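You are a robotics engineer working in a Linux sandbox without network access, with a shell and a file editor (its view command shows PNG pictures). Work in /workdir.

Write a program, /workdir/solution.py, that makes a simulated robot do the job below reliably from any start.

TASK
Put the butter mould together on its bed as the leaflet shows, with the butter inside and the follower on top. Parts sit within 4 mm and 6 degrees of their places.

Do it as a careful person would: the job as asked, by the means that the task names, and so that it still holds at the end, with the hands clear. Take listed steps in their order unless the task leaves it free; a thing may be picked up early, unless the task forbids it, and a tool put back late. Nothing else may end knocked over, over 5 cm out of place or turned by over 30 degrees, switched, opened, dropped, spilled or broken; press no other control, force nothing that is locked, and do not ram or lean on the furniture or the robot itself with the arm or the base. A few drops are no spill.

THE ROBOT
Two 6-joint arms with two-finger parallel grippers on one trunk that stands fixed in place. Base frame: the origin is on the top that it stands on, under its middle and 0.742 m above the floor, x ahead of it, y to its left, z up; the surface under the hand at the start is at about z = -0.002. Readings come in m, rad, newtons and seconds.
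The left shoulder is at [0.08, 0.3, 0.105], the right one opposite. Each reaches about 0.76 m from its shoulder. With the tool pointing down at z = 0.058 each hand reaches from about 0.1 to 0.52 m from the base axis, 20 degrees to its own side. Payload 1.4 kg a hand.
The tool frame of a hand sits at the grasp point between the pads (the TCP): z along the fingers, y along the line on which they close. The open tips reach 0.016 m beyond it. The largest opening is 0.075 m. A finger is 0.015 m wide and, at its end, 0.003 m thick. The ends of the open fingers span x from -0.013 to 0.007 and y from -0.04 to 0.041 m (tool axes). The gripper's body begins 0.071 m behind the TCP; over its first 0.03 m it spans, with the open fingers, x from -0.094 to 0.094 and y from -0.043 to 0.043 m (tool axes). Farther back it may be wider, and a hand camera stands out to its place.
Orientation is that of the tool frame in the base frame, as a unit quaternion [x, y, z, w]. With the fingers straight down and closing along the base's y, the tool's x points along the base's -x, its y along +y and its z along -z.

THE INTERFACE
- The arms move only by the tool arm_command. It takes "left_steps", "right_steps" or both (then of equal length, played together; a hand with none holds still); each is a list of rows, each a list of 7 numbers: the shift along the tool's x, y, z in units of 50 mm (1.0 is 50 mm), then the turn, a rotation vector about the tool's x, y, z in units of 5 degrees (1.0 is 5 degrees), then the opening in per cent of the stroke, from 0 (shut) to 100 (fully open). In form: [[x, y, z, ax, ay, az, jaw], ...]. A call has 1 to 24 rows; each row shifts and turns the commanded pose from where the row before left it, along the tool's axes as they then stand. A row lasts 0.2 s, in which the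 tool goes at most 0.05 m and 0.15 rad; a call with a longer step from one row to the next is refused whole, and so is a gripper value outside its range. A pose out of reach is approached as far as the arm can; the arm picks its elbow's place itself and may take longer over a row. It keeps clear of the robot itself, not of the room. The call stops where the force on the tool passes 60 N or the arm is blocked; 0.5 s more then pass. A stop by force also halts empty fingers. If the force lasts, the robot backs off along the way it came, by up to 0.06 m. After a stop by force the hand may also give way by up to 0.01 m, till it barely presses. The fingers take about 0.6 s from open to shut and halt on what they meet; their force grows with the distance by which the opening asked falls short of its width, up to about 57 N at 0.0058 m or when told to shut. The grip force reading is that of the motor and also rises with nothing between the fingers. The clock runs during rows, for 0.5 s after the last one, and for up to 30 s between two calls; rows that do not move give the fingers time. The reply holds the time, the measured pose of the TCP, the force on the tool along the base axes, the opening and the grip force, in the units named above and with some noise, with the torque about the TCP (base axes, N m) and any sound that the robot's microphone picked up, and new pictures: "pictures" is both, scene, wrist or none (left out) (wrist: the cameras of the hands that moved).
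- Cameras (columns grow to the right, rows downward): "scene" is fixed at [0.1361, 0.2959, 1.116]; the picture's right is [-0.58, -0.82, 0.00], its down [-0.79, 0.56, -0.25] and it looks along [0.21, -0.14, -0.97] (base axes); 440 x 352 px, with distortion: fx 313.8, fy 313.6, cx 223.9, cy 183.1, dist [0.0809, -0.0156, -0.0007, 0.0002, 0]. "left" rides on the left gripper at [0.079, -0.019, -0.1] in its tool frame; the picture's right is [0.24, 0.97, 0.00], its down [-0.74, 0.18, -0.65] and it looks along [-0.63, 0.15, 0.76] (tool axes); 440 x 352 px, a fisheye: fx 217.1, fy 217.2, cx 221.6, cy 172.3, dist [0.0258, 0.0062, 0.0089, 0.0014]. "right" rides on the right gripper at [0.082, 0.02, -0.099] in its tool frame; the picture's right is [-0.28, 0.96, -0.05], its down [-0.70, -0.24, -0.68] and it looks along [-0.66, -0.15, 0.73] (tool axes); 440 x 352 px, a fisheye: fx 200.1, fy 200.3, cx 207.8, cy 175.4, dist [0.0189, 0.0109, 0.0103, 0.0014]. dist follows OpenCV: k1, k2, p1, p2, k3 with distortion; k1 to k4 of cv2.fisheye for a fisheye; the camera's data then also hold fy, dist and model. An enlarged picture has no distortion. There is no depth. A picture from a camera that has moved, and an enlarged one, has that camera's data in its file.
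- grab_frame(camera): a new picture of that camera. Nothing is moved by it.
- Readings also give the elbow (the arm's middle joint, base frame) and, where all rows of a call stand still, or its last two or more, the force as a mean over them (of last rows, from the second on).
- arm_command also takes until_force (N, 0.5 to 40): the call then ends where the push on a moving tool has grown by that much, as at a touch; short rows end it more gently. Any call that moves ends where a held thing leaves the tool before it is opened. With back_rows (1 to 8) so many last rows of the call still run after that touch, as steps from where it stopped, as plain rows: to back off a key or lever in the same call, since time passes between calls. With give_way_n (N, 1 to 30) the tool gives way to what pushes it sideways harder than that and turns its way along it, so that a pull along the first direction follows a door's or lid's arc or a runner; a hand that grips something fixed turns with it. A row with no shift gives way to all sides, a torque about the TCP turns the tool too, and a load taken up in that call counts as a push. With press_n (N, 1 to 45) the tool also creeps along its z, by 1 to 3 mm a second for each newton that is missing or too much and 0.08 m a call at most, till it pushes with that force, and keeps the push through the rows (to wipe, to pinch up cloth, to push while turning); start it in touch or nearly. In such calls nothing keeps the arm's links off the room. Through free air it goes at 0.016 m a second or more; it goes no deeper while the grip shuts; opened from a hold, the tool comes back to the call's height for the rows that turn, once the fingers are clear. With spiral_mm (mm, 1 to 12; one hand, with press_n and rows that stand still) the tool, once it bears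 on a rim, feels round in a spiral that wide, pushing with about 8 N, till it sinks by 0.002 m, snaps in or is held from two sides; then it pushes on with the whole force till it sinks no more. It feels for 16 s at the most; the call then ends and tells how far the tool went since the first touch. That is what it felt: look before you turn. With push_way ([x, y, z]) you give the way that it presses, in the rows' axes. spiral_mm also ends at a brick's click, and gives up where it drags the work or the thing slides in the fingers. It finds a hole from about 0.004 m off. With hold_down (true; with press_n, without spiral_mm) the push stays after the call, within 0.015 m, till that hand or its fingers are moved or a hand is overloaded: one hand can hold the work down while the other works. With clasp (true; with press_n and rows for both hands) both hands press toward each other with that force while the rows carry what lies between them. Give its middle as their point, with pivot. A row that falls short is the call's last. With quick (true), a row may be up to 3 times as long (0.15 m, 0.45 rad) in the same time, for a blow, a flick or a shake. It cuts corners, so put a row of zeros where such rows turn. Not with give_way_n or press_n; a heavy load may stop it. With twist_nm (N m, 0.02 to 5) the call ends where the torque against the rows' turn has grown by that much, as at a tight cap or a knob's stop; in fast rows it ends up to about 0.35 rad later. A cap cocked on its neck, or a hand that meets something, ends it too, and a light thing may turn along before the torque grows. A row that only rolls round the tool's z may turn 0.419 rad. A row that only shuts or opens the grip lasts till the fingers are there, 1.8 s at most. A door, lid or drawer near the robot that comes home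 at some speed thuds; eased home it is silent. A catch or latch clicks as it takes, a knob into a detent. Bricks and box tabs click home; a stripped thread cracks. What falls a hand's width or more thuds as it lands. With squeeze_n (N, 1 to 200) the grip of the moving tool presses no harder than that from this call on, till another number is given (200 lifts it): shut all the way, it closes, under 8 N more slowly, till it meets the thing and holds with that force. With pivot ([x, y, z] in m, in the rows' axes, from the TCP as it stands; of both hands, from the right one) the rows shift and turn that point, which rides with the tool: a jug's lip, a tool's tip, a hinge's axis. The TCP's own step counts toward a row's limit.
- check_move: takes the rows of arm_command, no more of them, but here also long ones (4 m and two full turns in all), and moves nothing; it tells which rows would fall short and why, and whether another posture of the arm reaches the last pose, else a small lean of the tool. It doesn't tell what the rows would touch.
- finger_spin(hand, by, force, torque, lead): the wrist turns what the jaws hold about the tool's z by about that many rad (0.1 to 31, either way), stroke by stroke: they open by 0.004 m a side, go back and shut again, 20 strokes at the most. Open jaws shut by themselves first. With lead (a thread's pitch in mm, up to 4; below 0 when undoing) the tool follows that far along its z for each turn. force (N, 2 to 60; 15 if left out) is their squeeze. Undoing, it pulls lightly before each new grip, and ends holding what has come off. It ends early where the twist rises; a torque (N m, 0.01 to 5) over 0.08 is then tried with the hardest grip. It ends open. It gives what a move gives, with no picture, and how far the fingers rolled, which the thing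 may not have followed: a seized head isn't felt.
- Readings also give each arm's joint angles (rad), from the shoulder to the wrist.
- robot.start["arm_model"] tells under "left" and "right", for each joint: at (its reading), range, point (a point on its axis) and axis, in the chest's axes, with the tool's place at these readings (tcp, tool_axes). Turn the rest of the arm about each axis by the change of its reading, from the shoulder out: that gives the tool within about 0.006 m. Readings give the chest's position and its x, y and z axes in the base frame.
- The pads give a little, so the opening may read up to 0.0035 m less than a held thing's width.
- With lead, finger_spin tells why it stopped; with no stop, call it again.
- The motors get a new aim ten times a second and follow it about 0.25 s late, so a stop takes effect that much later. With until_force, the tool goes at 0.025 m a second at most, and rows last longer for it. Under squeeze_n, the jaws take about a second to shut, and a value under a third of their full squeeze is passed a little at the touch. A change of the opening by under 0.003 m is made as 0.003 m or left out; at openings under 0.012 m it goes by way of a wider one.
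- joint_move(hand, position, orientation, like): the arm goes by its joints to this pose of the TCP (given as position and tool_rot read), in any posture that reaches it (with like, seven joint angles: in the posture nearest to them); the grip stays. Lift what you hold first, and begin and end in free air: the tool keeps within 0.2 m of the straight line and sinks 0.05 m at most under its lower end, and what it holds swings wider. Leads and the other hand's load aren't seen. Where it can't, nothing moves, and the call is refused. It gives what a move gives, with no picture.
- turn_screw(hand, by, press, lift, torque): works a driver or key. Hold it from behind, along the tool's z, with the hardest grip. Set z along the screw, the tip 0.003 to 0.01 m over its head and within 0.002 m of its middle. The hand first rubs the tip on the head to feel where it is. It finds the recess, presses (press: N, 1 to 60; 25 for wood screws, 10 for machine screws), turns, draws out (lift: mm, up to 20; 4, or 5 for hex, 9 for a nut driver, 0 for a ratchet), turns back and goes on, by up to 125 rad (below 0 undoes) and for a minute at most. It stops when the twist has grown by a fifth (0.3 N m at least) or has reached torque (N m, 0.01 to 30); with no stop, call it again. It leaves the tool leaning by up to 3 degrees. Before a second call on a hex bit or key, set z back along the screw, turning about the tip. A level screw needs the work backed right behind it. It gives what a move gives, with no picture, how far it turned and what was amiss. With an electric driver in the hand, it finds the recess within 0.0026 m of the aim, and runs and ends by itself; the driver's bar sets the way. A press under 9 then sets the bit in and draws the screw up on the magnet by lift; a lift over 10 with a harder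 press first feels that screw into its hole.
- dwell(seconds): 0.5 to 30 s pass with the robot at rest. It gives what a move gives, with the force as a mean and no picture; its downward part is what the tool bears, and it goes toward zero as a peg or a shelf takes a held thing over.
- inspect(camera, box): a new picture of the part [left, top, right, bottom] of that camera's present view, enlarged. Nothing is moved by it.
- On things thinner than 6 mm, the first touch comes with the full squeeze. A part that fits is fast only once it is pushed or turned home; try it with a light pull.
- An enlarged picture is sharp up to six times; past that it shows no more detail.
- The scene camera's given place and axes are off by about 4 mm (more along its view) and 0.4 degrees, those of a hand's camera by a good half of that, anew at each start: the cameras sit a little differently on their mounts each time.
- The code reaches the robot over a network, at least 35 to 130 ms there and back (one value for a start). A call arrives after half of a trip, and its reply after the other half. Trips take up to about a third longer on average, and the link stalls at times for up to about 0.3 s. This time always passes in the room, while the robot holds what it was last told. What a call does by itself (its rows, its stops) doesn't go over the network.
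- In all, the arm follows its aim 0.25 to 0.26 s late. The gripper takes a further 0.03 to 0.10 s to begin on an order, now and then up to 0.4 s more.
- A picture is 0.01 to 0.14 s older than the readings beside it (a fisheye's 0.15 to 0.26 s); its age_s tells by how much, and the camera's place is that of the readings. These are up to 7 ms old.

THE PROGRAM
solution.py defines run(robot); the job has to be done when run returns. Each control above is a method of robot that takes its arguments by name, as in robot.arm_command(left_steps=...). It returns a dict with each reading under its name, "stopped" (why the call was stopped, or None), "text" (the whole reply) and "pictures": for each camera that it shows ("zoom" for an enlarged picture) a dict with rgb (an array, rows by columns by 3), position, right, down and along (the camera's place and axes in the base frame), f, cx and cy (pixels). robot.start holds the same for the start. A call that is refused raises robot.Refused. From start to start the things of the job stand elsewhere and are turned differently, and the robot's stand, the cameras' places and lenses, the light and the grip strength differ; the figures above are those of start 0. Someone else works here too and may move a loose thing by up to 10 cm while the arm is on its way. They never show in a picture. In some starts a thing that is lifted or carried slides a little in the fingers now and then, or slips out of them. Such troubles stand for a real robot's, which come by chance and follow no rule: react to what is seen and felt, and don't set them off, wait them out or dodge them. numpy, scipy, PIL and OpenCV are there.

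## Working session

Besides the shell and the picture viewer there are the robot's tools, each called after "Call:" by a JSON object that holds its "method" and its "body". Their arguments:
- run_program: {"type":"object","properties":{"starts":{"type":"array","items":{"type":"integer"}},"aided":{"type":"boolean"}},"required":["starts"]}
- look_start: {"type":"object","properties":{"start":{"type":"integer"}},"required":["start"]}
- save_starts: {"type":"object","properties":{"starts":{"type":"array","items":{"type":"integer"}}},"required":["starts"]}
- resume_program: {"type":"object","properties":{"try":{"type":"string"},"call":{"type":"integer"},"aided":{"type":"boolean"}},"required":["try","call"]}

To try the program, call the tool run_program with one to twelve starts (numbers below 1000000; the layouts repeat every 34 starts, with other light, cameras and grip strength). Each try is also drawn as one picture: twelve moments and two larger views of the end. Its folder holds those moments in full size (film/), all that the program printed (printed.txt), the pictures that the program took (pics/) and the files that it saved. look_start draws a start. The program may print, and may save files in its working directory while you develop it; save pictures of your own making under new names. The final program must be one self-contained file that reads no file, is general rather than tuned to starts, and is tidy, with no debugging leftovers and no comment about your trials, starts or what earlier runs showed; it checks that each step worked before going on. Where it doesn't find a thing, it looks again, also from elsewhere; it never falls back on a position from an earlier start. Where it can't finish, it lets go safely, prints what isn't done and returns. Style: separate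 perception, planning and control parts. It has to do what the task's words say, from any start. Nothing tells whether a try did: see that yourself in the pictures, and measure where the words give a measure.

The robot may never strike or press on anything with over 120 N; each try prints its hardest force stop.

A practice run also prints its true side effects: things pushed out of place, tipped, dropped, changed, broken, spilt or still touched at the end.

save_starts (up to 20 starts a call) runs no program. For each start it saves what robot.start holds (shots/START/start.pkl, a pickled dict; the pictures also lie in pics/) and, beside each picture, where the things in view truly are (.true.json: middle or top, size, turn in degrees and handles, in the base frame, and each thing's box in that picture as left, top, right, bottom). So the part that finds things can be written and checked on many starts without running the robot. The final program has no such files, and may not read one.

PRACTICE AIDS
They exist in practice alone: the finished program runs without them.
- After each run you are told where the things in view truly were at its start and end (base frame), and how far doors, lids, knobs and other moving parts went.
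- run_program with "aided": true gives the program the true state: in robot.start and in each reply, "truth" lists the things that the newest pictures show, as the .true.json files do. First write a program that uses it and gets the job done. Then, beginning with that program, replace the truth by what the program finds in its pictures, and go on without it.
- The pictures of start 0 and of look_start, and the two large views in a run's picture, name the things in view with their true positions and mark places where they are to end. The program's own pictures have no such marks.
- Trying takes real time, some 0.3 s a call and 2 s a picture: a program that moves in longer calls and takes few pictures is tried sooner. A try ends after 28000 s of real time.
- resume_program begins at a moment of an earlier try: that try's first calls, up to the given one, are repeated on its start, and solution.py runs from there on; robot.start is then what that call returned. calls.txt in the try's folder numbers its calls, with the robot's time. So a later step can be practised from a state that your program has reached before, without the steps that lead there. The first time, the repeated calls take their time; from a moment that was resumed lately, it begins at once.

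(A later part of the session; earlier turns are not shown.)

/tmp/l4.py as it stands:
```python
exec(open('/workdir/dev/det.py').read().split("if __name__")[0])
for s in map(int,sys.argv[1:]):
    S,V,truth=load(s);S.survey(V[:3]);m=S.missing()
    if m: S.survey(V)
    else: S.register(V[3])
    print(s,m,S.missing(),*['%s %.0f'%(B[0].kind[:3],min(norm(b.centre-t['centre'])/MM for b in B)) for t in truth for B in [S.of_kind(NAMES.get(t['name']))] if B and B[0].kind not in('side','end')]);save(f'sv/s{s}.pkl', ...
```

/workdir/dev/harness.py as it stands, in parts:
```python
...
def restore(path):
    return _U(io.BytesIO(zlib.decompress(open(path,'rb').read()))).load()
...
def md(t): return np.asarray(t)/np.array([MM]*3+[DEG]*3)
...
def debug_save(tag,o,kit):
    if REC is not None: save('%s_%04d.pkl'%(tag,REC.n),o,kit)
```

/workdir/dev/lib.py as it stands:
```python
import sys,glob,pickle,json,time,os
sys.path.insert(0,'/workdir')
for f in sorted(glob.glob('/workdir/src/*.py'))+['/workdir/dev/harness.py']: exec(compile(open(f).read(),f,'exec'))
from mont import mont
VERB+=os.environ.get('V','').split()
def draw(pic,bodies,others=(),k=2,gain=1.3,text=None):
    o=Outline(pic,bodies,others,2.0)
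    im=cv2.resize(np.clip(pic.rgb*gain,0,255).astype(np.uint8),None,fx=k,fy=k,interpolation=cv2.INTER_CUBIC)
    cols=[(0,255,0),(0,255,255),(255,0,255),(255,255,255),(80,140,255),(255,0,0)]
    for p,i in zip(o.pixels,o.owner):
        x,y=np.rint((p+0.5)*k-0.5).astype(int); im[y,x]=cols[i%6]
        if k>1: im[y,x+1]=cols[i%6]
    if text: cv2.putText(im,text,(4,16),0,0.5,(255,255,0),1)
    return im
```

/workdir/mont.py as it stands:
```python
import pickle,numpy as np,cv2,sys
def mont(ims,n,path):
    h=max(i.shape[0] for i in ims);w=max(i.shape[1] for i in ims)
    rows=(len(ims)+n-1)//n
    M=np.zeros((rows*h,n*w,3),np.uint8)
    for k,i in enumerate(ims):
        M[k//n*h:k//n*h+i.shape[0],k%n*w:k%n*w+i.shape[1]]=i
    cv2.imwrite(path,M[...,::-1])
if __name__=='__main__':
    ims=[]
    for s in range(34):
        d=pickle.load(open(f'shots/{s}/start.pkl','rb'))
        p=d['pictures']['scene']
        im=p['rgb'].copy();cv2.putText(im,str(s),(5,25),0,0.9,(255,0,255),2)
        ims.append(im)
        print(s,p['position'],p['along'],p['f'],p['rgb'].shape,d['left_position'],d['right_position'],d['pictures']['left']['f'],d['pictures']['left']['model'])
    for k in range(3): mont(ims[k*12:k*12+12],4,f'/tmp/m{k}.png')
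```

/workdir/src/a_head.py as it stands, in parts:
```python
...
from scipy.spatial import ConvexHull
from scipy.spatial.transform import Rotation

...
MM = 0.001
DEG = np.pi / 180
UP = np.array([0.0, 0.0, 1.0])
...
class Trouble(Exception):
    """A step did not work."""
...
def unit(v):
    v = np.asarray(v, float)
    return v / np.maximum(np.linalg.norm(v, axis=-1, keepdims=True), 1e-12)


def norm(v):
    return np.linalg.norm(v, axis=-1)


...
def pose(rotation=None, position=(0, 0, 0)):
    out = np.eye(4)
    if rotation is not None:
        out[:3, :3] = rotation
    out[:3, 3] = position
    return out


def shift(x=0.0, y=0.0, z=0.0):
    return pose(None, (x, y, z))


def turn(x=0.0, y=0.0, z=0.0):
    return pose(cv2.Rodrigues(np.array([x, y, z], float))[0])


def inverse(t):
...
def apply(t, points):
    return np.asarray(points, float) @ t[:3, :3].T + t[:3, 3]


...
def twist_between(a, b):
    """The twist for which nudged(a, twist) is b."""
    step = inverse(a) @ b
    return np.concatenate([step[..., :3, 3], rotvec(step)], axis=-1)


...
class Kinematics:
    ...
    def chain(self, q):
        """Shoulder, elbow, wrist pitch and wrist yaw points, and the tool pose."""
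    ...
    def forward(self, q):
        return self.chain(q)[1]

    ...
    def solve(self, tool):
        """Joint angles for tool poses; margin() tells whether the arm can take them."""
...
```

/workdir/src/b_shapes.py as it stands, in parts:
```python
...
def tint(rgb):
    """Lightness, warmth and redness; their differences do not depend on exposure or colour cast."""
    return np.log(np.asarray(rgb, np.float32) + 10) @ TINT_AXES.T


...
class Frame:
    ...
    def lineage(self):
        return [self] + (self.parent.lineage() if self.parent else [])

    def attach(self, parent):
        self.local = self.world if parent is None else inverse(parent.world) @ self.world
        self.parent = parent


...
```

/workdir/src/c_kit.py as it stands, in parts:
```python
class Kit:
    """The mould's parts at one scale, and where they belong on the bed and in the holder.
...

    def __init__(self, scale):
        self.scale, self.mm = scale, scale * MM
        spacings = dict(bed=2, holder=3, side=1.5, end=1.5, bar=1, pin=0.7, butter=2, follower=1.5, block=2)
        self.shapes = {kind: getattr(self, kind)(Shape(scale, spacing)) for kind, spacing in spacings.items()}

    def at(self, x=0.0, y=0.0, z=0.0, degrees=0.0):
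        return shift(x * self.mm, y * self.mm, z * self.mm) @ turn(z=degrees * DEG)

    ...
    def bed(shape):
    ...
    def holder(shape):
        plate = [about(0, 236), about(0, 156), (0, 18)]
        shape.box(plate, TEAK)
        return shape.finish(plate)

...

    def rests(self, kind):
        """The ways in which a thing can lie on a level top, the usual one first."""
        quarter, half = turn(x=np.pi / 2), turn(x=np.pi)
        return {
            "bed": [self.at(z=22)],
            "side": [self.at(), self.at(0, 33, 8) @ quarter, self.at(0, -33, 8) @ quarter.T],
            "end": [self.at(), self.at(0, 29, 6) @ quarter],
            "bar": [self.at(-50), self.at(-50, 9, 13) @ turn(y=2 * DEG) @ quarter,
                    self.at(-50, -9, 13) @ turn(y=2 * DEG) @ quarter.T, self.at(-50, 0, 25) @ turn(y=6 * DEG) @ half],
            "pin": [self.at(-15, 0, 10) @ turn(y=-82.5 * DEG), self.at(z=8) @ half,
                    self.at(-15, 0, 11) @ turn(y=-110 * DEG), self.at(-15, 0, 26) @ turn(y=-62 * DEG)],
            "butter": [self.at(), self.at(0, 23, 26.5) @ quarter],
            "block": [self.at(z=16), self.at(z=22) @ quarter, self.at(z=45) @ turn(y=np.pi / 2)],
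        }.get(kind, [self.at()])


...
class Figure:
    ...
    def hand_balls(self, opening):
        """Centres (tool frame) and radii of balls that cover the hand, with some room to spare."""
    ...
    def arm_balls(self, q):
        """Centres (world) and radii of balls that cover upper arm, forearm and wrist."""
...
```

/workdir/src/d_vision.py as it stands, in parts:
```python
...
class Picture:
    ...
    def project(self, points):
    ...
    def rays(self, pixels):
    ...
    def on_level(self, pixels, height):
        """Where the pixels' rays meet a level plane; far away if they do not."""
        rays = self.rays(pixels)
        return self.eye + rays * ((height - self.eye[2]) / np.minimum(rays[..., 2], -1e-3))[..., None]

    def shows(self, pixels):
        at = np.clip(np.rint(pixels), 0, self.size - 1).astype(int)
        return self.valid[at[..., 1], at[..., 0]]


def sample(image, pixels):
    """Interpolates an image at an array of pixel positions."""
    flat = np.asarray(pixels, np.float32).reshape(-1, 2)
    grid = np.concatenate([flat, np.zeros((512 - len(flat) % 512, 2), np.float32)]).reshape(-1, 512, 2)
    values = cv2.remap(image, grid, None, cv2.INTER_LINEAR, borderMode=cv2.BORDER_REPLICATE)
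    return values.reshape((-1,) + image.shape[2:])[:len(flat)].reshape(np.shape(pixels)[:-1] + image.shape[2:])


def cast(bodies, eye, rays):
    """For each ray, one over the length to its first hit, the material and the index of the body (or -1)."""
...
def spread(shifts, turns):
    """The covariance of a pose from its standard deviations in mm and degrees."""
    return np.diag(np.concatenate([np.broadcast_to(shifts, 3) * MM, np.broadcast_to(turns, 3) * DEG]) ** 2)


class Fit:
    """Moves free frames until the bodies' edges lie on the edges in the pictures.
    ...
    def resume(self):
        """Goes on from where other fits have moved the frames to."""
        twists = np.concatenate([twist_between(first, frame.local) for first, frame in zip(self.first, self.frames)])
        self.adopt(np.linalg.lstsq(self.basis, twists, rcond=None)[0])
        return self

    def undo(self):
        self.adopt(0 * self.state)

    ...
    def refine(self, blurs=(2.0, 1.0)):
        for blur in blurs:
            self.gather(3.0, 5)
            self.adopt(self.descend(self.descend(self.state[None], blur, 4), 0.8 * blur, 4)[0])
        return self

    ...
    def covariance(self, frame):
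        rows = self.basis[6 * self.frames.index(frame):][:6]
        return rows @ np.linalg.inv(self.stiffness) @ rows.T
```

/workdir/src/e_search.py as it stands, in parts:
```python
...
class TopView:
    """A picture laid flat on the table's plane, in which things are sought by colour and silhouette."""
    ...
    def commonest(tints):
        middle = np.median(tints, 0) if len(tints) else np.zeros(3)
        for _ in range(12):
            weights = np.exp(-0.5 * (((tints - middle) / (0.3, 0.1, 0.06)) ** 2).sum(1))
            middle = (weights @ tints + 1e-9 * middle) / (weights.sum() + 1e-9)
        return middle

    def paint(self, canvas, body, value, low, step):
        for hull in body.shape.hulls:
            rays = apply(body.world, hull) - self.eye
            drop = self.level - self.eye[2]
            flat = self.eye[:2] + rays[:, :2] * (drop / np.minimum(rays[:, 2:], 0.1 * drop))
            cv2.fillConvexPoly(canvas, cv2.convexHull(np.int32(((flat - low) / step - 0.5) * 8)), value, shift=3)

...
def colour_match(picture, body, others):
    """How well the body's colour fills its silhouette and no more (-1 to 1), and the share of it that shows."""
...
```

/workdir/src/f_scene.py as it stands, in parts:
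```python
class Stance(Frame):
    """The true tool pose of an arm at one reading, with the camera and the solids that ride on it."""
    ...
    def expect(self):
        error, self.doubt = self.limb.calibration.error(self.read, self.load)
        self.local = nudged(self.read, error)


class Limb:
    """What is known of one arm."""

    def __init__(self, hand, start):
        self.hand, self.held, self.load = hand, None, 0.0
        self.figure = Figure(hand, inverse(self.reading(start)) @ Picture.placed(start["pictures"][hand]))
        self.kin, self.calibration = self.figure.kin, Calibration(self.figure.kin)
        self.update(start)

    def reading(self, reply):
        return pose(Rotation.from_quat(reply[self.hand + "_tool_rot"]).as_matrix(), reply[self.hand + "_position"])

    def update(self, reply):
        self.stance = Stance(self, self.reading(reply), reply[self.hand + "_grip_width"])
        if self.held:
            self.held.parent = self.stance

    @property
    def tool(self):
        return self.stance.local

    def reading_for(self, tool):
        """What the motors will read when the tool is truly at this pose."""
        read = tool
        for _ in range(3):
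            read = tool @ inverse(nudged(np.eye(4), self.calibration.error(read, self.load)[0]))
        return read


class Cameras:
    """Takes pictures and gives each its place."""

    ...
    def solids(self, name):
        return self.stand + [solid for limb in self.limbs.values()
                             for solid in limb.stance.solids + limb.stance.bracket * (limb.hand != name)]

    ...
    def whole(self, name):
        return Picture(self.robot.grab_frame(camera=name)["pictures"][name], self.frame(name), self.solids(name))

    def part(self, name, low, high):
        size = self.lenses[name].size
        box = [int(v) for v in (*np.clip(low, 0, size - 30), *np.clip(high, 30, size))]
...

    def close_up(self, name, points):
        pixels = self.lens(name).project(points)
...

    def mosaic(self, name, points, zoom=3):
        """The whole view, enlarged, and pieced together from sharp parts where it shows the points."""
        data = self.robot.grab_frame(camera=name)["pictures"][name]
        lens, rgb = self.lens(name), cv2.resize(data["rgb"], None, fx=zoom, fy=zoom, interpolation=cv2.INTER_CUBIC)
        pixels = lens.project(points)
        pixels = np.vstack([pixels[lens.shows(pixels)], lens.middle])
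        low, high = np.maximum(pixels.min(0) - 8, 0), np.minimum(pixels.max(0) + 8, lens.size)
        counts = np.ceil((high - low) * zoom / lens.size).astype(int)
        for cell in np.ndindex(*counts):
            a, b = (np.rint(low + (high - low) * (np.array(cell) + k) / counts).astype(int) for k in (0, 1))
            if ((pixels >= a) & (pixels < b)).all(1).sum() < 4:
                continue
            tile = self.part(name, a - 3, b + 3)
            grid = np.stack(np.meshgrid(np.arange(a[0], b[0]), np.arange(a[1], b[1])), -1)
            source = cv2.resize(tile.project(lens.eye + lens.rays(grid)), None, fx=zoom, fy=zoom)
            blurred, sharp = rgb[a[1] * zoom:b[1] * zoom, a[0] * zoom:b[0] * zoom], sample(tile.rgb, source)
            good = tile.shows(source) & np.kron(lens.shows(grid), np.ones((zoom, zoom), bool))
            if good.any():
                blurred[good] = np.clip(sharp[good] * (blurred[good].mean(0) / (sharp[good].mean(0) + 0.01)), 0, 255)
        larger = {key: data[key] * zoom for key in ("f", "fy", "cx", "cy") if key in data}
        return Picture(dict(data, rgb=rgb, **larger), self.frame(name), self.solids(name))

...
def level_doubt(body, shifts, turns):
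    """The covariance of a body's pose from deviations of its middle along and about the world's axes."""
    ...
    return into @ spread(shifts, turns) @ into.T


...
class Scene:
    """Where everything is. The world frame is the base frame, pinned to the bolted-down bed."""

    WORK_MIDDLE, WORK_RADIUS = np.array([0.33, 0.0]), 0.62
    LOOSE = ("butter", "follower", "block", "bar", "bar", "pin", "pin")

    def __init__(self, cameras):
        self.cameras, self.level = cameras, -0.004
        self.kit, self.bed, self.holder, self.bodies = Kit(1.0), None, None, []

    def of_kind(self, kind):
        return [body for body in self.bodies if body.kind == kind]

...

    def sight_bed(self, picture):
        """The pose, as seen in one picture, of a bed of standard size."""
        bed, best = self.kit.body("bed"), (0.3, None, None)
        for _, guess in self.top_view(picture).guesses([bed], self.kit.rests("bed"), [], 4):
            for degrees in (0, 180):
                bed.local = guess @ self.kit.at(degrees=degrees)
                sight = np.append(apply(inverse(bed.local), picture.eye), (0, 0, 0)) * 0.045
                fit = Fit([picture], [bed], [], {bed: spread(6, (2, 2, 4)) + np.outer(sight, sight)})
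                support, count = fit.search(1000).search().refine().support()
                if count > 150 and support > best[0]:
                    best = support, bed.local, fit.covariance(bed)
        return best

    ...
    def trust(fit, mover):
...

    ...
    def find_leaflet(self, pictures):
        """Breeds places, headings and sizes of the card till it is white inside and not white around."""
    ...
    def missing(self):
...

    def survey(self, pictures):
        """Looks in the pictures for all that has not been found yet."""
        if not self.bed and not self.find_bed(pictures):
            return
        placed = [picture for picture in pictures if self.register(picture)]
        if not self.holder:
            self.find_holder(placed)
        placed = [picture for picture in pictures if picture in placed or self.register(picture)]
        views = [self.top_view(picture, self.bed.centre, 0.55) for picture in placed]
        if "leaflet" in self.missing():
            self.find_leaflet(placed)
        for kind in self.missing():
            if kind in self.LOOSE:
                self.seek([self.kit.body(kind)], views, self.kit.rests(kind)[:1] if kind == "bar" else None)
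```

```bash
cd /workdir && python - <<'EOF'
s=open('src/f_scene.py').read()
s=s.replace('''        self.hand, self.held, self.load = hand, None, 0.0
''','''        self.hand, self.held, self.load, self.stance = hand, None, 0.0, None
''')
s=s.replace('''        self.stance = Stance(self, self.reading(reply), reply[self.hand + "_grip_width"])
        if self.held:
''','''        read, opening, old = self.reading(reply), reply[self.hand + "_grip_width"], self.stance
        if not old or abs(opening - old.opening) > MM or norm(twist_between(old.read, read) * (1, 1, 1, 0.07, 0.07, 0.07)) > 0.4 * MM:
            self.stance = Stance(self, read, opening)
        if self.held:
''')
s=s.replace('''    def reading_for(self, tool):''','''    @property
    def posture(self):
        return self.kin.solve(self.tool)

    def take(self, part):
        part.attach(self.stance)
        self.held, self.load = part, Kit.MASSES[part.kind]

    def let_go(self):
        if self.held:
            self.held.attach(None)
        self.held, self.load = None, 0.0

    def reading_for(self, tool):''')
s=s.replace('''    def mosaic(self, name''','''    def close_ups(self, points):
        """A close-up from each camera that has some of the points in sight."""
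        pictures = []
        for name in self.lenses:
            lens = self.lens(name)
            shown = lens.shows(lens.project(points))
            if (shown & (cast(self.solids(name), lens.eye, points - lens.eye)[0] < 1)).mean() > 0.15:
                pictures.append(self.close_up(name, points[shown]))
        return pictures

    def mosaic(self, name''')
s=s.replace('''        self.kit, self.bed, self.holder, self.bodies = Kit(1.0), None, None, []
''','''        self.kit, self.bed, self.holder, self.bodies = Kit(1.0), None, None, []
        self.cells = np.stack(np.meshgrid(np.arange(-10, 90), np.arange(-70, 70)), -1) * self.CELL
        self.bare = np.zeros(self.cells.shape[:2], np.float32)
''').replace('''    LOOSE = (''','''    CELL = 0.01
    LOOSE = (''')
s=s.replace('''        if "leaflet" in self.missing():
            self.find_leaflet(placed)
''','''        for view in views:
            self.bare = np.maximum(self.bare, view.bare(self.cells))
        if "leaflet" in self.missing():
            self.find_leaflet(placed)
''')
s=s.replace('''    def sight_bed(self''','''    def is_bare(self, points):
        """Tells for each point whether a camera has seen the bare table under it."""
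        return sample(self.bare, (points[..., :2] - self.cells[0, 0]) / self.CELL) > 0.6

    def sight_bed(self''')
s+='''
    def balance(self, picture):
        """Finds the table's tint in a picture."""
        pixels = np.stack(np.meshgrid(*(np.linspace(0, n, 30) for n in picture.size)), -1).reshape(-1, 2)
        pixels = pixels[picture.shows(pixels)]
        near = norm(picture.on_level(pixels, self.level) - self.bed.centre) < 0.55
        pixels = pixels[near & (cast(self.bodies + picture.robot, picture.eye, picture.rays(pixels))[2] < 0)]
        picture.table = TopView.commonest(tint(sample(picture.smooth, pixels)))
        return picture

    def locate(self, body, limb, doubt, site=None):
        """Measures a thing, lying or held, against the hand and a site; False if it is not about there."""
        points = body.shape.corners + np.sign(body.shape.corners - body.shape.centre) * 6 * MM
        points = np.concatenate([apply(where, points) for where in (body.world, site) if where is not None])
        pictures = [self.balance(self.cameras.whole(limb.hand))] + self.cameras.close_ups(points)
        debug_save("look", (self, body, limb, doubt, pictures), self.kit)
        return self.measure(body, limb, doubt, pictures)

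    def measure(self, body, limb, doubt, pictures):
        stance, wide, held = limb.stance, pictures[0], body is limb.held
        marks = sorted([mark for mark in self.marks() if mark is not body],
                       key=lambda mark: norm(mark.centre - body.centre) - mark.shape.radius)
        marks = [mark for mark in marks if wide.shows(wide.project(apply(mark.world, mark.shape.corners))).any()][:7]
        free = {picture.frame.lineage()[-1]: picture.frame.lineage()[-1].doubt + spread(0.3, 0.02) for picture in pictures}
        stance.expect()
        free.update({mark: mark.doubt for mark in marks if mark is not self.bed})
        free.update({stance: stance.doubt, body: doubt})
        fit = Fit(pictures, [body] + marks, self.bodies, free)
        if marks or not held:
            Fit([wide], marks + [body] * (not held), self.bodies, {stance: 2 * stance.doubt}).search().refine((2.0,))
        Fit(pictures, [body], self.bodies, {body: doubt}).search(800).search()
        fit.resume().refine((3.0, 2.0, 1.0))
        support, count = fit.support(body)
        colour, share = colour_match(wide, body, [other for other in self.bodies if other is not body])
        debug("look", body.kind, "held" * held, len(pictures), support, count, colour, share, "all", fit.support()[0], "body", md(twist_between(fit.first[fit.frames.index(body)], body.local)), "hand", md(twist_between(fit.first[fit.frames.index(stance)], stance.local)))
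        if count < 25 or support + 0.5 * share * min(colour - 0.2, 0) < 0.2:
            fit.undo()
            return False
        self.trust(fit, stance)
        for frame, first in zip(fit.frames, fit.first):
            if isinstance(frame, Body):
                frame.doubt = fit.covariance(frame) + level_doubt(frame, 0.4, 0.2)
            elif frame is not stance:
                frame.local = first
        return True
'''
open('src/f_scene.py','w').write(s)
s=open('src/e_search.py').read()
s=s.replace('''    def paint(self''','''    def bare(self, points):
        """The share of bare table round each point."""
        plain = (norm((self.tints + (0.12, 0, 0)) / (0.38, 0.16, 0.09)) < 1) & self.shown
        return sample(np.pad(cv2.blur(np.float32(plain), (12, 12)), 1), (points - self.low) / self.STEP + 0.5)

    def paint(self''')
open('src/e_search.py','w').write(s)
s=open('src/c_kit.py').read()
s=s.replace('''    def __init__(self, scale):
        self.scale''','''    MASSES = dict(side=0.14, end=0.03, bar=0.03, pin=0.05, butter=0.22, follower=0.08)

    def __init__(self, scale):
        self.scale''')
s=s.replace('''    def rests(self, kind):''','''    def seats(self):
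        """Where the parts belong on the bed, in the leaflet's order."""
        return dict(side=[self.at(0, -37, -8), self.at(0, 37, -8, 180)],
                    end=[self.at(x, 0, 0, 90) for x in (-58, 58)],
                    bar=[self.at(x, -57.5, 21.6, 90) for x in (-82, 82)],
                    pin=[self.at(x, 55.3, 41.6) for x in (-82, 82)],
                    butter=[self.at()], follower=[self.at(z=46)])

    @staticmethod
    def symmetries(kind):
        count = dict(side=1, bar=1, pin=24).get(kind, 2)
        return np.array([turn(z=2 * np.pi * k / count) for k in range(count)])

    def rests(self, kind):''')
open('src/c_kit.py','w').write(s)
EOF
cat > src/g_room.py <<'EOF'


# ======================================================================================
# Planning
# ======================================================================================

WIDEST = 0.075


def gaps_to(blocks, points):
    """The distance of each point from the nearest box; below zero inside."""
    beyond = np.abs(points[:, None] - np.float32(blocks.mean(2))) - np.float32(np.ptp(blocks, axis=2) / 2)
    outside = np.maximum(beyond, 0)
    inside = np.minimum(np.maximum(np.maximum(beyond[..., 0], beyond[..., 1]), beyond[..., 2]), 0)
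    return (np.sqrt(np.einsum("pbi,pbi->pb", outside, outside)) + inside).min(1)


def dots(shape, spacing=0.025):
    """A grid of points through each of a shape's blocks."""
    return np.array([point for block in shape.blocks for point in itertools.product(
        *(np.linspace(low, high, int((high - low) / spacing) + 2) for low, high in block))])


def shortfall(value, wanted):
    return (np.maximum(wanted - value, 0) / wanted) ** 2


class Room:
    """What one arm has to keep off: table, things, the robot itself, and what lies beyond the work."""

    HEED = 0.04
    BERTHS = dict(robot=0.008, leaflet=0.012, block=0.002)

    def __init__(self, scene, limb, part=None, neighbour=None):
        self.limb, self.level = limb, scene.level
        self.bodies = [body for body in scene.bodies + scene.cameras.stand if body is not part]
        self.neighbour = neighbour
        work = np.concatenate([apply(body.world, body.shape.corners) for body in scene.bodies if body.kind != "leaflet"]
                              + [[other.kin.foot + (x, 0, 0) for x in (-0.05, 0.08)] for other in scene.cameras.limbs.values()])
        self.fence = ConvexHull(work[:, :2]).equations
        self.back = scene.bed.local[:3, 1], (work @ scene.bed.local[:3, 1]).max()
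        usual = np.array([0, 0.3, 1.7, 1.0, 0, 0])
        self.offsets = limb.kin.solve(limb.reading_for(limb.kin.forward(usual))) - usual

    def balls(self, q, opening, cargo=None):
        """Centres and radii of the balls that cover arm, hand and the points of a cargo, for many postures."""
        hand = self.limb.figure.hand_balls(opening)
        if cargo is not None:
            hand = np.vstack([hand, np.pad(cargo, ((0, 0), (0, 1)))])
        tools = self.limb.kin.forward(q)
        centres, radii = self.limb.figure.arm_balls(q)
        centres = np.concatenate([centres, hand[:, :3] @ tools[:, :3, :3].transpose(0, 2, 1) + tools[:, None, :3, 3]], 1)
        return np.float32(centres), np.float32(np.append(radii, hand[:, 3]))

    def outside(self, points):
        return (points[..., :2] @ self.fence[:, :2].T + self.fence[:, 2]).max(-1)

    def clearance(self, q, opening, cargo=None):
        """For each posture the narrowest gap to anything, and a cost for reaching out beyond the work."""
        centres, radii = self.balls(q, opening, cargo)
        big = np.flatnonzero(radii > 0.013)
        hand = np.append(big[big >= 10], np.arange(10, len(radii), 6))
        own = (norm(centres[:, hand, None] - centres[:, None, :6]) - radii[hand, None] - radii[:6]).min((1, 2))
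        gaps = np.minimum(centres[..., 2] - radii - self.level + 0.004, self.HEED)
        for body in self.bodies:
            blocks = body.shape.blocks
            bounds = apply(body.world, list(itertools.product(*zip(blocks[..., 0].min(0), blocks[..., 1].max(0)))))
            berth, near = self.BERTHS.get(body.kind, 0), np.arange(len(radii)) > 0
            for axis in range(3):
                near = near & (np.abs(centres[..., axis] - bounds[:, axis].mean()) < np.ptp(bounds[:, axis]) / 2 + radii + berth + gaps)
            found = gaps_to(blocks, np.float32(apply(inverse(body.world), centres[near])))
            gaps[near] = np.minimum(gaps[near], found - np.broadcast_to(radii, near.shape)[near] - berth)
        gap = np.minimum(gaps.min(1), own + 0.01)
        if self.neighbour:
            mine = np.append(np.arange(10), hand)
            apart = cdist(centres[:, mine].reshape(-1, 3), self.neighbour[0]) - self.neighbour[1]
            gap = np.minimum(gap, (apart.min(1).reshape(len(q), -1) - radii[mine]).min(1) - 0.015)
        centres, radii = centres[:, big], radii[big]
        out = np.minimum(self.outside(centres) + radii - 0.08, 0.27 + radii - centres[..., 2])
        out = np.maximum(out, 2 * (centres @ self.back[0] + radii - self.back[1] - 0.11))
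        return gap, (np.maximum(out.max(1), 0) / 0.05) ** 2

    def margin(self, q):
        """The angle left before a joint's limit, or before the wrist or the elbow goes slack."""
        q = q + self.offsets
        return np.minimum(self.limb.kin.margin(q), np.minimum(1.4 - np.abs(q[..., 4]), (q[..., 2] - 0.4) / 3))

    def bulk(self, q, opening, cargo=None):
        """The room that this arm takes in the given postures, for its neighbour to keep off."""
        centres, radii = self.balls(np.array(q), opening, cargo)
        some = (radii > 0.013) | (np.arange(len(radii)) % 5 == 0)
        return centres[:, some].reshape(-1, 3), np.tile(np.maximum(radii[some], 0.015), len(q))

    def path(self, goal, opening, cargo=None):
        """Postures along a short and free way to the goal, bred from bent versions of the straight one."""
        start, random = self.limb.posture, np.random.default_rng(0)
        levers = np.array([0.35, 0.35, 0.3, 0.22, 0.17, 0.08])

        def postures(bends, count):
            share = (1 - np.cos(np.linspace(0, np.pi, count)))[:, None] / 2
            weights = 4 * share * (1 - share) * np.hstack([(1 - share) ** 3 * 2.5, 4 * share * (1 - share), share ** 3 * 2.5])
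            return start + share * (goal - start) + weights @ bends

        def judge(bends, count):
            q = postures(bends, count)
            gap, out = (values.reshape(len(q), -1) for values in self.clearance(q.reshape(-1, 6), opening, cargo))
            steps = norm(np.gradient(q, axis=1) * levers)
            ease = np.minimum(gap[:, [0, -1]].min(1, keepdims=True) - 0.002, 0.004)
            faults = np.maximum(ease - gap, 0) + 0.2 * np.maximum(min(self.margin(q[0, [0, -1]]).min() - 0.01, 0.03) - self.margin(q), 0)
            return (steps * (1 + 25 * shortfall(gap, self.HEED) + 3 * out) + 100 * faults).sum(1), faults.any(1)

        count = int(np.clip(norm((goal - start) * levers) / 0.018, 10, 32))
        bends = np.array([np.tile(np.array([0, -1, -0.6, 0.6, 0, 0]) * lift, (3, 1)) for lift in (0, 0.06, 0.12, 0.25, 0.4)])
        costs = judge(bends, count)[0]
        for width in (0.15, 0.1, 0.06, 0.03) + (0.5, 0.3, 0.2, 0.1, 0.05) * 4:
            best = np.argsort(costs)[:4]
            fresh = np.repeat(bends[best], 6, 0) + random.normal(size=(24, 3, 6)) * random.random((24, 1, 1)) * width * 0.35 / levers
            bends, costs = np.vstack([bends[best], fresh]), np.append(costs[best], judge(fresh, count)[0])
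            if width <= 0.05 and not judge(bends[[costs.argmin()]], 3 * count)[1][0]:
                return postures(bends[costs.argmin()], 60)
        raise Trouble("no free way for the %s arm" % self.limb.hand)

    def lookout(self, points, weights, near, keep_off=None, other_eye=None):
        """A free posture from which the hand's camera sees much of the points, and how well it sees each."""
        limb, low, high = self.limb, (-1.7, -0.35, 0.9, -0.2, -1.1, -1.9), (1.7, 1.0, 2.4, 1.45, 1.1, 1.9)
        q = np.vstack([limb.posture, np.random.default_rng(len(limb.calibration.seen)).uniform(low, high, (6000, 6))])
        tools = limb.kin.forward(q)
        cameras = tools @ limb.figure.mount
        local = (points - cameras[:, None, :3, 3]) @ cameras[:, :3, :3]
        aim, far = unit(local), norm(local)
        seen = (aim[..., 2] > 0.7) & (aim[..., 1] < -0.02) & (aim[..., 1] > -0.62)
        quality = seen * np.minimum(near / far, 1) ** 1.5 * np.clip((cameras[:, None, 2, 3] - points[:, 2]) / far / 0.6, 0, 1)
        worth = quality @ weights / weights.sum() - 0.02 * norm(q - q[0]) - 9 * (tools[:, 2, 3] < 0.14)
        worth[0] += 0.15
        blocked = keep_off or self.neighbour
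        rough = np.concatenate([limb.kin.chain(q)[0][:, 1:], tools[:, None, :3, 3], cameras[:, None, :3, 3]], 1)
        worth -= 9 * ((cdist(rough.reshape(-1, 3), blocked[0]) - blocked[1]).reshape(len(q), -1).min(1) < 0.08)
        best = np.argsort(-worth)[:250]
        neighbour, self.neighbour = self.neighbour, blocked
        gap, out = self.clearance(q[best], WIDEST)
        self.neighbour = neighbour
        worth[best] -= 20 * shortfall(gap, 0.035) + out
        best = best[np.argsort(-worth[best])[:16]]
        for i in best:
            eye = cameras[i, :3, 3]
            hidden = shaded(eye, points, *blocked) | (cast(self.bodies, eye, points - eye)[0] > 1.02)
            worth[i] -= (quality[i] * hidden) @ weights / weights.sum()
            quality[i] *= ~hidden
            if other_eye is not None:
                worth[i] -= 0.7 * shaded(other_eye, points, *self.bulk(q[[i]], WIDEST)) @ weights / weights.sum()
        choice = best[worth[best].argmax()]
        debug("lookout", limb.hand, choice, worth[choice], q[choice])
        return q[choice], quality[choice]


def shaded(eye, points, centres, radii):
    """Tells for each point whether one of the balls lies between it and the eye."""
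    along = np.clip(unit(points - eye) @ (centres - eye).T, 0, norm(points - eye)[:, None] - 0.03)
    return (norm(unit(points - eye)[:, None] * along[..., None] - (centres - eye)) < radii).any(1)
EOF
sed -i 's/^from scipy.spatial.transform/from scipy.spatial.distance import cdist\nfrom scipy.spatial.transform/' src/a_head.py
cat > src/h_route.py <<'EOF'


APPROACH = 0.05         # from how far back along the fingers a hand comes in
FINGER_GAP = 0.004      # the least room between an open finger and the part
PAD = shift(0.001, 0, -0.008)


def grips(kit, kind, figure):
    """Ways to hold a part: tool poses in its frame, the widths between the pads, and costs."""
    x, y, z = np.eye(3)
    fans = {        # middle of the pads, closing axis, width, usual direction of the fingers, degrees either way, cost
        "side": [((along, 0, 44), y, 16, -z, 60, abs(along) / 80) for along in (0, -25, 25)],
        "end": [((along, 0, 41), y, 12, -z, 50, abs(along) / 60) for along in (0, -8, 8)],
        "bar": [((-1, 0, 12), y, 26, -z, 60, 0), ((-5, 0, 14), y, 26, -z, 60, 0.2), ((36, 0, 10), y, 18, -z, 50, 0.8),
                ((0, 0, 23), x, 24, -z, 60, 0.8)],
        "pin": [((0, 0, 0), y, 18, -z, 120, 0)],
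        "butter": [((0, 0, height), y, 53, -z, 40, cost) for height, cost in ((36, 0), (40, 0.1), (43, 0.4))],
        "follower": [((0, 0, 45), (np.sin(a), np.cos(a), 0), 30, -z, 50, 0) for a in np.arange(6) * np.pi / 6],
    }[kind]
    found = []
    for middle, axis, width, usual, swing, cost in fans:
        balls = figure.hand_balls(width * kit.mm + 0.014)
        for degrees, flip in itertools.product(range(-swing, swing + 1, 5 if kind == "pin" else 10), (1,) if kind == "pin" else (1, -1)):
            along, closing = apply(turn(*np.multiply(axis, degrees * DEG)), usual), flip * np.array(axis)
            grip = pose(np.column_stack([np.cross(closing, along), closing, along]), np.multiply(middle, kit.mm)) @ PAD
            grip = grip @ shift(z=-0.002 * (kind == "pin"))
            gaps = gaps_to(kit.shapes[kind].blocks, apply(grip, balls[:, :3])) - balls[:, 3]
            if width * kit.mm < WIDEST - 0.003 and (gaps > np.where(balls[:, 2] < -0.07, 0.004, -0.004)).all():
                found.append((grip, width * kit.mm, cost))
    return found


class Spot:
    """A place for a part. The track leads from a pose in free air to the one at which it is let go."""

    def __init__(self, track, cost=0.0, seat=None):
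        self.track, self.cost, self.seat = np.array(track), cost, seat


def corner_first(kit, half, depth, roll, pitch, sx, sy):
    """Into a tight recess: one corner dips in, finds the recess's corner, and the part is righted."""
    corner = kit.at(sx * half[0], sy * half[1])
    steps = [(-3, -3.2, depth + 18, 1, 1), (-3, -3.2, depth + 4, 1, 1), (-3, -3.2, depth - 2.3, 1, 1), (1.5, -3.2, depth - 2.3, 1, 1),
             (1.5, -3.2, depth - 2.6, 1, 0), (0.5, 1.5, depth - 4.5, 1, 0), (0, 0.7, depth - 7, 0, 0), (0, 0.4, 0, 0, 0)]
    return [corner @ kit.at(sx * x, sy * y, z) @ turn(-sy * roll * a * DEG, sx * pitch * b * DEG) @ inverse(corner)
            for x, y, z, a, b in steps]


def ways_in(kit, kind, seat):
    """The spots by which a part can go into its seat."""
    if kind in ("side", "end", "follower"):
        sizes = dict(side=((105, 8), 8, 12, 1.5), end=((34.2, 6), 58, 14, 4), follower=((50.4, 27.9), 12, 4, 2.5))[kind]
        ways = [(corner_first(kit, *sizes, sx, sy), 0.3 * (kind == "side" and sy > 0)) for sx in (-1, 1) for sy in (-1, 1)]
    elif kind == "bar":
        mouth = kit.at(20, 0, 7)
        ways = [([mouth @ turn(y=slope * share * DEG) @ inverse(mouth) @ kit.at(-out, 0, 1.2)
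                  for out, share in ((130, 1), (120, 1), (95, 1), (max(short, 48), 0), (short, 0))], cost + slope / 8)
                for short, cost in ((0, 0), (16, 0.8), (28, 1.0), (55, 2.5)) for slope in (0, 5)]
    elif kind == "pin":
        mouth = kit.at(z=-14)
        ways = [([mouth @ turn(x=-3 * DEG * (out > 0)) @ inverse(mouth) @ kit.at(z=out) for out in (64, 49, 34, short)], cost)
                for short, cost in ((0, 0), (10, 0.3), (20, 0.7), (28, 2.0))]
    else:
        ways = [([kit.at(z=out) for out in (76, 63, 50, short)], (short - 20) / 15) for short in (20, 24, 28, 32, 36)]
    return [Spot(seat @ np.array(track), cost, seat) for track, cost in ways]


class Leg:
    """One carry: the arm, its grip in the part's frame, the width of that, and where the part goes."""

    def __init__(self, limb, grip, width, spot, cost):
        self.limb, self.grip, self.width, self.spot, self.cost = limb, grip, width, spot, cost


class Router:
    """Finds the best way to bring a part to one of some spots, setting it down on the way if need be."""

    LEG_COST, UNCHECKED = 2.5, 0.25

    def __init__(self, scene, part):
        self.scene, self.part, self.limbs = scene, part, list(scene.cameras.limbs.values())
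        self.rooms = [Room(scene, limb, part) for limb in self.limbs]
        self.holder = next((limb for limb in self.limbs if limb.held is part), None)
        ways = grips(scene.kit, part.kind, self.limbs[0].figure)
        if self.holder:
            ways.append((inverse(part.local), self.holder.stance.opening, np.inf))
        self.grips, self.widths, self.grip_costs = (np.array(column) for column in zip(*ways))
        self.turns = Kit.symmetries(part.kind)

    def costs(self, track, exact):
        """For each arm, like turn of the part and grip, the cost of leading the part along the track."""
        tools = track[:, None, None] @ self.turns[:, None] @ self.grips
        out = np.full((2,) + tools.shape[1:3], np.inf)
        usable = np.nonzero(tools[-1, :, :, 2, 2] < -0.3)
        tools = np.concatenate([tools[:, usable[0], usable[1]], tools[-1:, usable[0], usable[1]] @ shift(z=-APPROACH)])
        for room, costs in zip(self.rooms, out):
            q = room.limb.kin.solve(tools)
            margin = room.margin(q).min(0)
            cost = 1.5 * shortfall(margin, 0.25) + 0.7 * np.arccos(np.minimum(-tools[-1, :, 2, 2], 1)) ** 2
            cost[(margin < (0.0 if self.holder else 0.04)) | (np.ptp(q, axis=0).max(1, initial=0) > 1.3)] = np.inf
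            for width in np.unique(self.widths) if exact else ():
                some = np.flatnonzero(np.isfinite(cost) & (self.widths[usable[1]] == width))
                if len(some):
                    cost[some] += self.crowding(room, q[:, some], width)
            costs[usable] = cost
        return out

    @staticmethod
    def crowding(room, q, width):
        shut = room.clearance(q[:-2:2].reshape(-1, 6), width)[0].reshape(-1, q.shape[1])
        gap, out = (values.reshape(2, -1) for values in room.clearance(q[-2:].reshape(-1, 6), min(width + 2 * FINGER_GAP, WIDEST)))
        close, loose = np.minimum(shut.min(0), gap[0]), np.minimum(shut[0], gap[1])
        cost = 3 * shortfall(close, 0.007) + 1.5 * shortfall(loose, 0.016) + out.max(0)
        return np.where((close > -0.005) & (loose > 0), cost, np.inf)

    def rest_spots(self):
        """Free places on the table, in many headings."""
        scene, room, spots = self.scene, self.rooms[0], []
        cells = scene.cells[::3, ::3].reshape(-1, 2)
        cells = np.pad(cells[room.outside(cells) < -0.02], ((0, 0), (0, 1)), constant_values=scene.level)
        cells = cells[np.random.default_rng(0).permutation(len(cells))]
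        for degrees in range(0, 360 if len(self.turns) != 2 else 180, 15):
            rest = turn(z=degrees * DEG) @ scene.kit.rests(self.part.kind)[0]
            points = cells[:, None] + apply(rest, dots(self.part.shape))
            gap = np.min([gaps_to(body.shape.blocks, apply(inverse(body.world), points.reshape(-1, 3)))
                          for body in room.bodies], 0).reshape(len(cells), -1).min(1)
            free = np.flatnonzero((gap > 0.012) & (scene.is_bare(points).mean(1) > 0.9) & (room.outside(points).max(1) < 0.02))
            for i in np.roll(free, degrees)[:30]:
                where = shift(*cells[i]) @ rest
                spots.append(Spot([shift(z=0.04) @ where, shift(z=0.008) @ where, where], shortfall(gap[i], 0.04)))
        return spots

    def best(self, source, goals):
        """The first leg of the cheapest route, or None; source is the track out of where the part lies."""
        first = np.full((2, len(self.turns), len(self.grips)), np.inf)
        if self.holder:
            first[self.limbs.index(self.holder), 0, -1] = 0
        else:
            first = self.costs(source, True) + self.grip_costs
        leg = self.search(first, goals, [])
        if not leg or leg.cost > self.LEG_COST + 1:
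            leg = self.search(first, goals, self.rest_spots())
        return leg

    def search(self, first, goals, rests):
        spots, checked = goals + rests, {}
        table = np.array([self.costs(spot.track, False).min(1).ravel() + spot.cost for spot in spots])
        table[len(goals):] += self.UNCHECKED
        for _ in range(150):
            route, cost = self.cheapest(first.min(1).ravel(), table, len(goals))
            if not np.isfinite(cost):
                return None
            if all(i in checked for _, i in route):
                (arm, grip), i = divmod(route[0][0], len(self.grips)), route[0][1]
                taken, put = (self.turns[costs[arm, :, grip].argmin()] for costs in (first, checked[i]))
                spot = Spot(spots[i].track @ put @ taken.T, spots[i].cost, spots[i].seat)
                debug("route", self.part.kind, cost, len(spots), len(checked), [(*divmod(g, len(self.grips)), i) for g, i in route])
                return Leg(self.limbs[arm], taken @ self.grips[grip], self.widths[grip], spot, cost)
            for i in {i for _, i in route} - set(checked):
                checked[i] = self.costs(spots[i].track, True)
                table[i] = checked[i].min(1).ravel() + spots[i].cost + self.obstruction(spots[i])
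        return None

    def obstruction(self, spot):
        """A cost for loose things in the part's own way."""
        points = np.concatenate([apply(where, dots(self.part.shape, 0.015)) for where in spot.track])
        loose = [body for body in self.rooms[0].bodies if norm((body.centre - self.scene.bed.centre)[:2]) > 0.115]
        return 3 * shortfall(min(gaps_to(body.shape.blocks, apply(inverse(body.world), points)).min() for body in loose), 0.005)

    def cheapest(self, holding, table, goals):
        """The cheapest chain of (arm and grip, spot) that ends on one of the first spots, and its cost."""
        chains, best = [[] for _ in holding], ([], np.inf)
        for _ in range(4):
            totals = holding + table
            holds, arrivals = totals.argmin(1), totals.min(1)
            goal = arrivals[:goals].argmin()
            if arrivals[goal] < best[1]:
                best = chains[holds[goal]] + [(holds[goal], goal)], arrivals[goal]
            if len(table) == goals:
                break
            onward = arrivals[goals:, None] + table[goals:] + np.tile(self.grip_costs, 2) + self.LEG_COST
            chains = [chains[holds[i]] + [(holds[i], i)] for i in onward.argmin(0) + goals]
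            holding = onward.min(0)
        return best
EOF
cat > dev/plan.py <<'EOF'
exec(open('/workdir/dev/lib.py').read())
def lev(p):
    if p.kind=='pin' and abs(p.local[2,2])<.95:
        z=p.local[:3,2];y=unit(np.cross(z,UP));p.local=pose(np.column_stack([np.cross(y,z),y,z]),p.local[:3,3])
last=[]
def debug(tag,*a):
    if tag=='route': last[:]=[a[-1]]
for s in sys.argv[1:]:
    S,V,truth=restore(f'sv/s{s}.pkl');o=[s];t=time.time()
    for kind,seats in S.kit.seats().items():
        seats=[S.bed.local@x for x in seats]
        for p in S.of_kind(kind):
            lev(p);leg=Router(S,p).best(np.array([shift(z=.035)@p.local,p.local]),[w for x in seats for w in ways_in(S.kit,kind,x)])
            o.append('%s %s'%(kind[:3],'%.1f:%s%d'%(leg.cost,''.join('LR'[a] for a,g,i in last[0]),last[0][-1][2]%len(ways_in(S.kit,kind,seats[0]))) if leg else 'NONE'))
            p.local=seats.pop(last[0][-1][2]//len(ways_in(S.kit,kind,seats[0])) if leg else 0)
    print(*o,'%.0fs'%(time.time()-t))
EOF
export OMP_NUM_THREADS=1 OPENBLAS_NUM_THREADS=1; python dev/plan.py 104 107 110 112 115 121 & python dev/plan.py 126 129 131 132 133 134; wait
```

```text
Traceback (most recent call last):
  File "/workdir/dev/plan.py", line 13, in <module>
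    lev(p);leg=Router(S,p).best(np.array([shift(z=.035)@p.local,p.local]),[w for x in seats for w in ways_in(S.kit,kind,x)])
               ~~~~~~~~~~~~~~~~^^^^^^^^^^^^^^^^^^^^^^^^^^^^^^^^^^^^^^^^^^^^^^^^^^^^^^^^^^^^^^^^^^^^^^^^^^^^^^^^^^^^^^^^^^^^^
  File "/workdir/src/h_route.py", line 142, in best
    leg = self.search(first, goals, self.rest_spots())
                                    ~~~~~~~~~~~~~~~^^
  File "/workdir/src/h_route.py", line 119, in rest_spots
    cells = scene.cells[::3, ::3].reshape(-1, 2)
            ^^^^^^^^^^^
AttributeError: 'Scene' object has no attribute 'cells'
Traceback (most recent call last):
  File "/workdir/dev/plan.py", line 13, in <module>
    lev(p);leg=Router(S,p).best(np.array([shift(z=.035)@p.local,p.local]),[w for x in seats for w in ways_in(S.kit,kind,x)])
               ~~~~~~~~~~~~~~~~^^^^^^^^^^^^^^^^^^^^^^^^^^^^^^^^^^^^^^^^^^^^^^^^^^^^^^^^^^^^^^^^^^^^^^^^^^^^^^^^^^^^^^^^^^^^^
  File "/workdir/src/h_route.py", line 142, in best
    leg = self.search(first, goals, self.rest_spots())
                                    ~~~~~~~~~~~~~~~^^
  File "/workdir/src/h_route.py", line 119, in rest_spots
    cells = scene.cells[::3, ::3].reshape(-1, 2)
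            ^^^^^^^^^^^
AttributeError: 'Scene' object has no attribute 'cells'
```

```bash
cd /workdir && export OMP_NUM_THREADS=1 OPENBLAS_NUM_THREADS=1; cp /tmp/l4.py dev/mksv.py; (python dev/mksv.py 104 107 110 112 115 121 >/dev/null; python dev/plan.py 104 107 110 112 115 121) & python dev/mksv.py 126 129 131 132 133 134 > /dev/null; python dev/plan.py 126 129 131 132 133 134; wait
```

```text
126 sid NONE sid NONE end 1.0:R0 end 0.8:R0 bar 2.3:R4 bar 5.2:LR4 pin 5.4:RR3 pin 5.6:RR3 fol 0.0:R0 7s
129 sid 0.7:R2 sid 3.4:RL1 end 1.0:L0 end 0.8:L0 bar 2.9:R3 bar 6.5:RL1 pin 4.0:L3 pin 5.4:RL3 but 2.7:L3 fol 0.2:L0 10s
131 sid 0.5:R2 sid 2.6:RR0 end 0.1:R0 end 0.5:L0 bar 1.3:L2 bar 3.8:RL2 pin 4.4:L3 pin 1.7:R1 but 2.2:L4 fol 0.2:L0 4s
132 sid 0.5:R1 sid 3.3:RL0 end 0.0:R2 end 0.2:R0 bar 2.5:L4 bar NONE pin 1.3:R1 but NONE fol 0.6:L0 2s
133 sid 0.6:L0 sid 3.3:RL0 end 0.5:L0 end 0.0:L0 bar 3.7:RL0 bar 1.9:L4 pin 5.1:LR2 pin 3.1:L3 but 1.2:L4 fol 0.7:L0 5s
134 sid 0.4:R0 sid 3.4:RL1 end 0.9:R0 end 2.7:RL0 bar 1.1:L4 bar 1.7:L2 pin 3.8:L3 pin 3.8:R3 but 2.6:L3 fol 0.0:L0 5s
104 sid 1.0:R1 sid 3.0:RL0 end 0.3:R0 end 1.2:L0 bar 0.9:L2 bar 1.3:L0 pin 3.4:L3 pin 5.4:RR2 but NONE fol 0.9:L0 4s
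107 sid 1.0:L0 sid 12.4:LR0 end 0.2:L1 end 0.1:R0 bar 3.2:RL0 bar 1.8:R5 pin 14.1:RL3 but 3.9:LR3 fol 0.1:R0 5s
110 sid 0.4:R2 sid 3.3:RL0 end 0.5:L0 end 0.3:L0 bar 2.7:L4 pin 2.4:R2 pin 6.1:L3 but 1.8:L3 fol 0.1:L1 3s
112 sid 1.0:R2 sid 4.4:RL1 end 0.5:L0 end 0.8:L0 bar 2.0:L2 bar 5.2:L3 pin 3.2:R3 pin 5.4:RL3 but NONE fol 0.1:L0 8s
115 sid 1.1:R2 sid 4.3:RL0 end 0.3:L0 end 0.2:L0 bar 1.7:L1 bar 3.2:L4 pin 4.5:R3 but 1.2:L3 fol 0.1:L0 3s
121 sid 1.5:L0 sid NONE end 0.6:L0 end 0.3:L0 bar 1.0:L2 bar 8.4:RL3 pin 5.3:LR2 pin 4.3:L3 but 1.9:R4 fol 0.1:L0 7s
```

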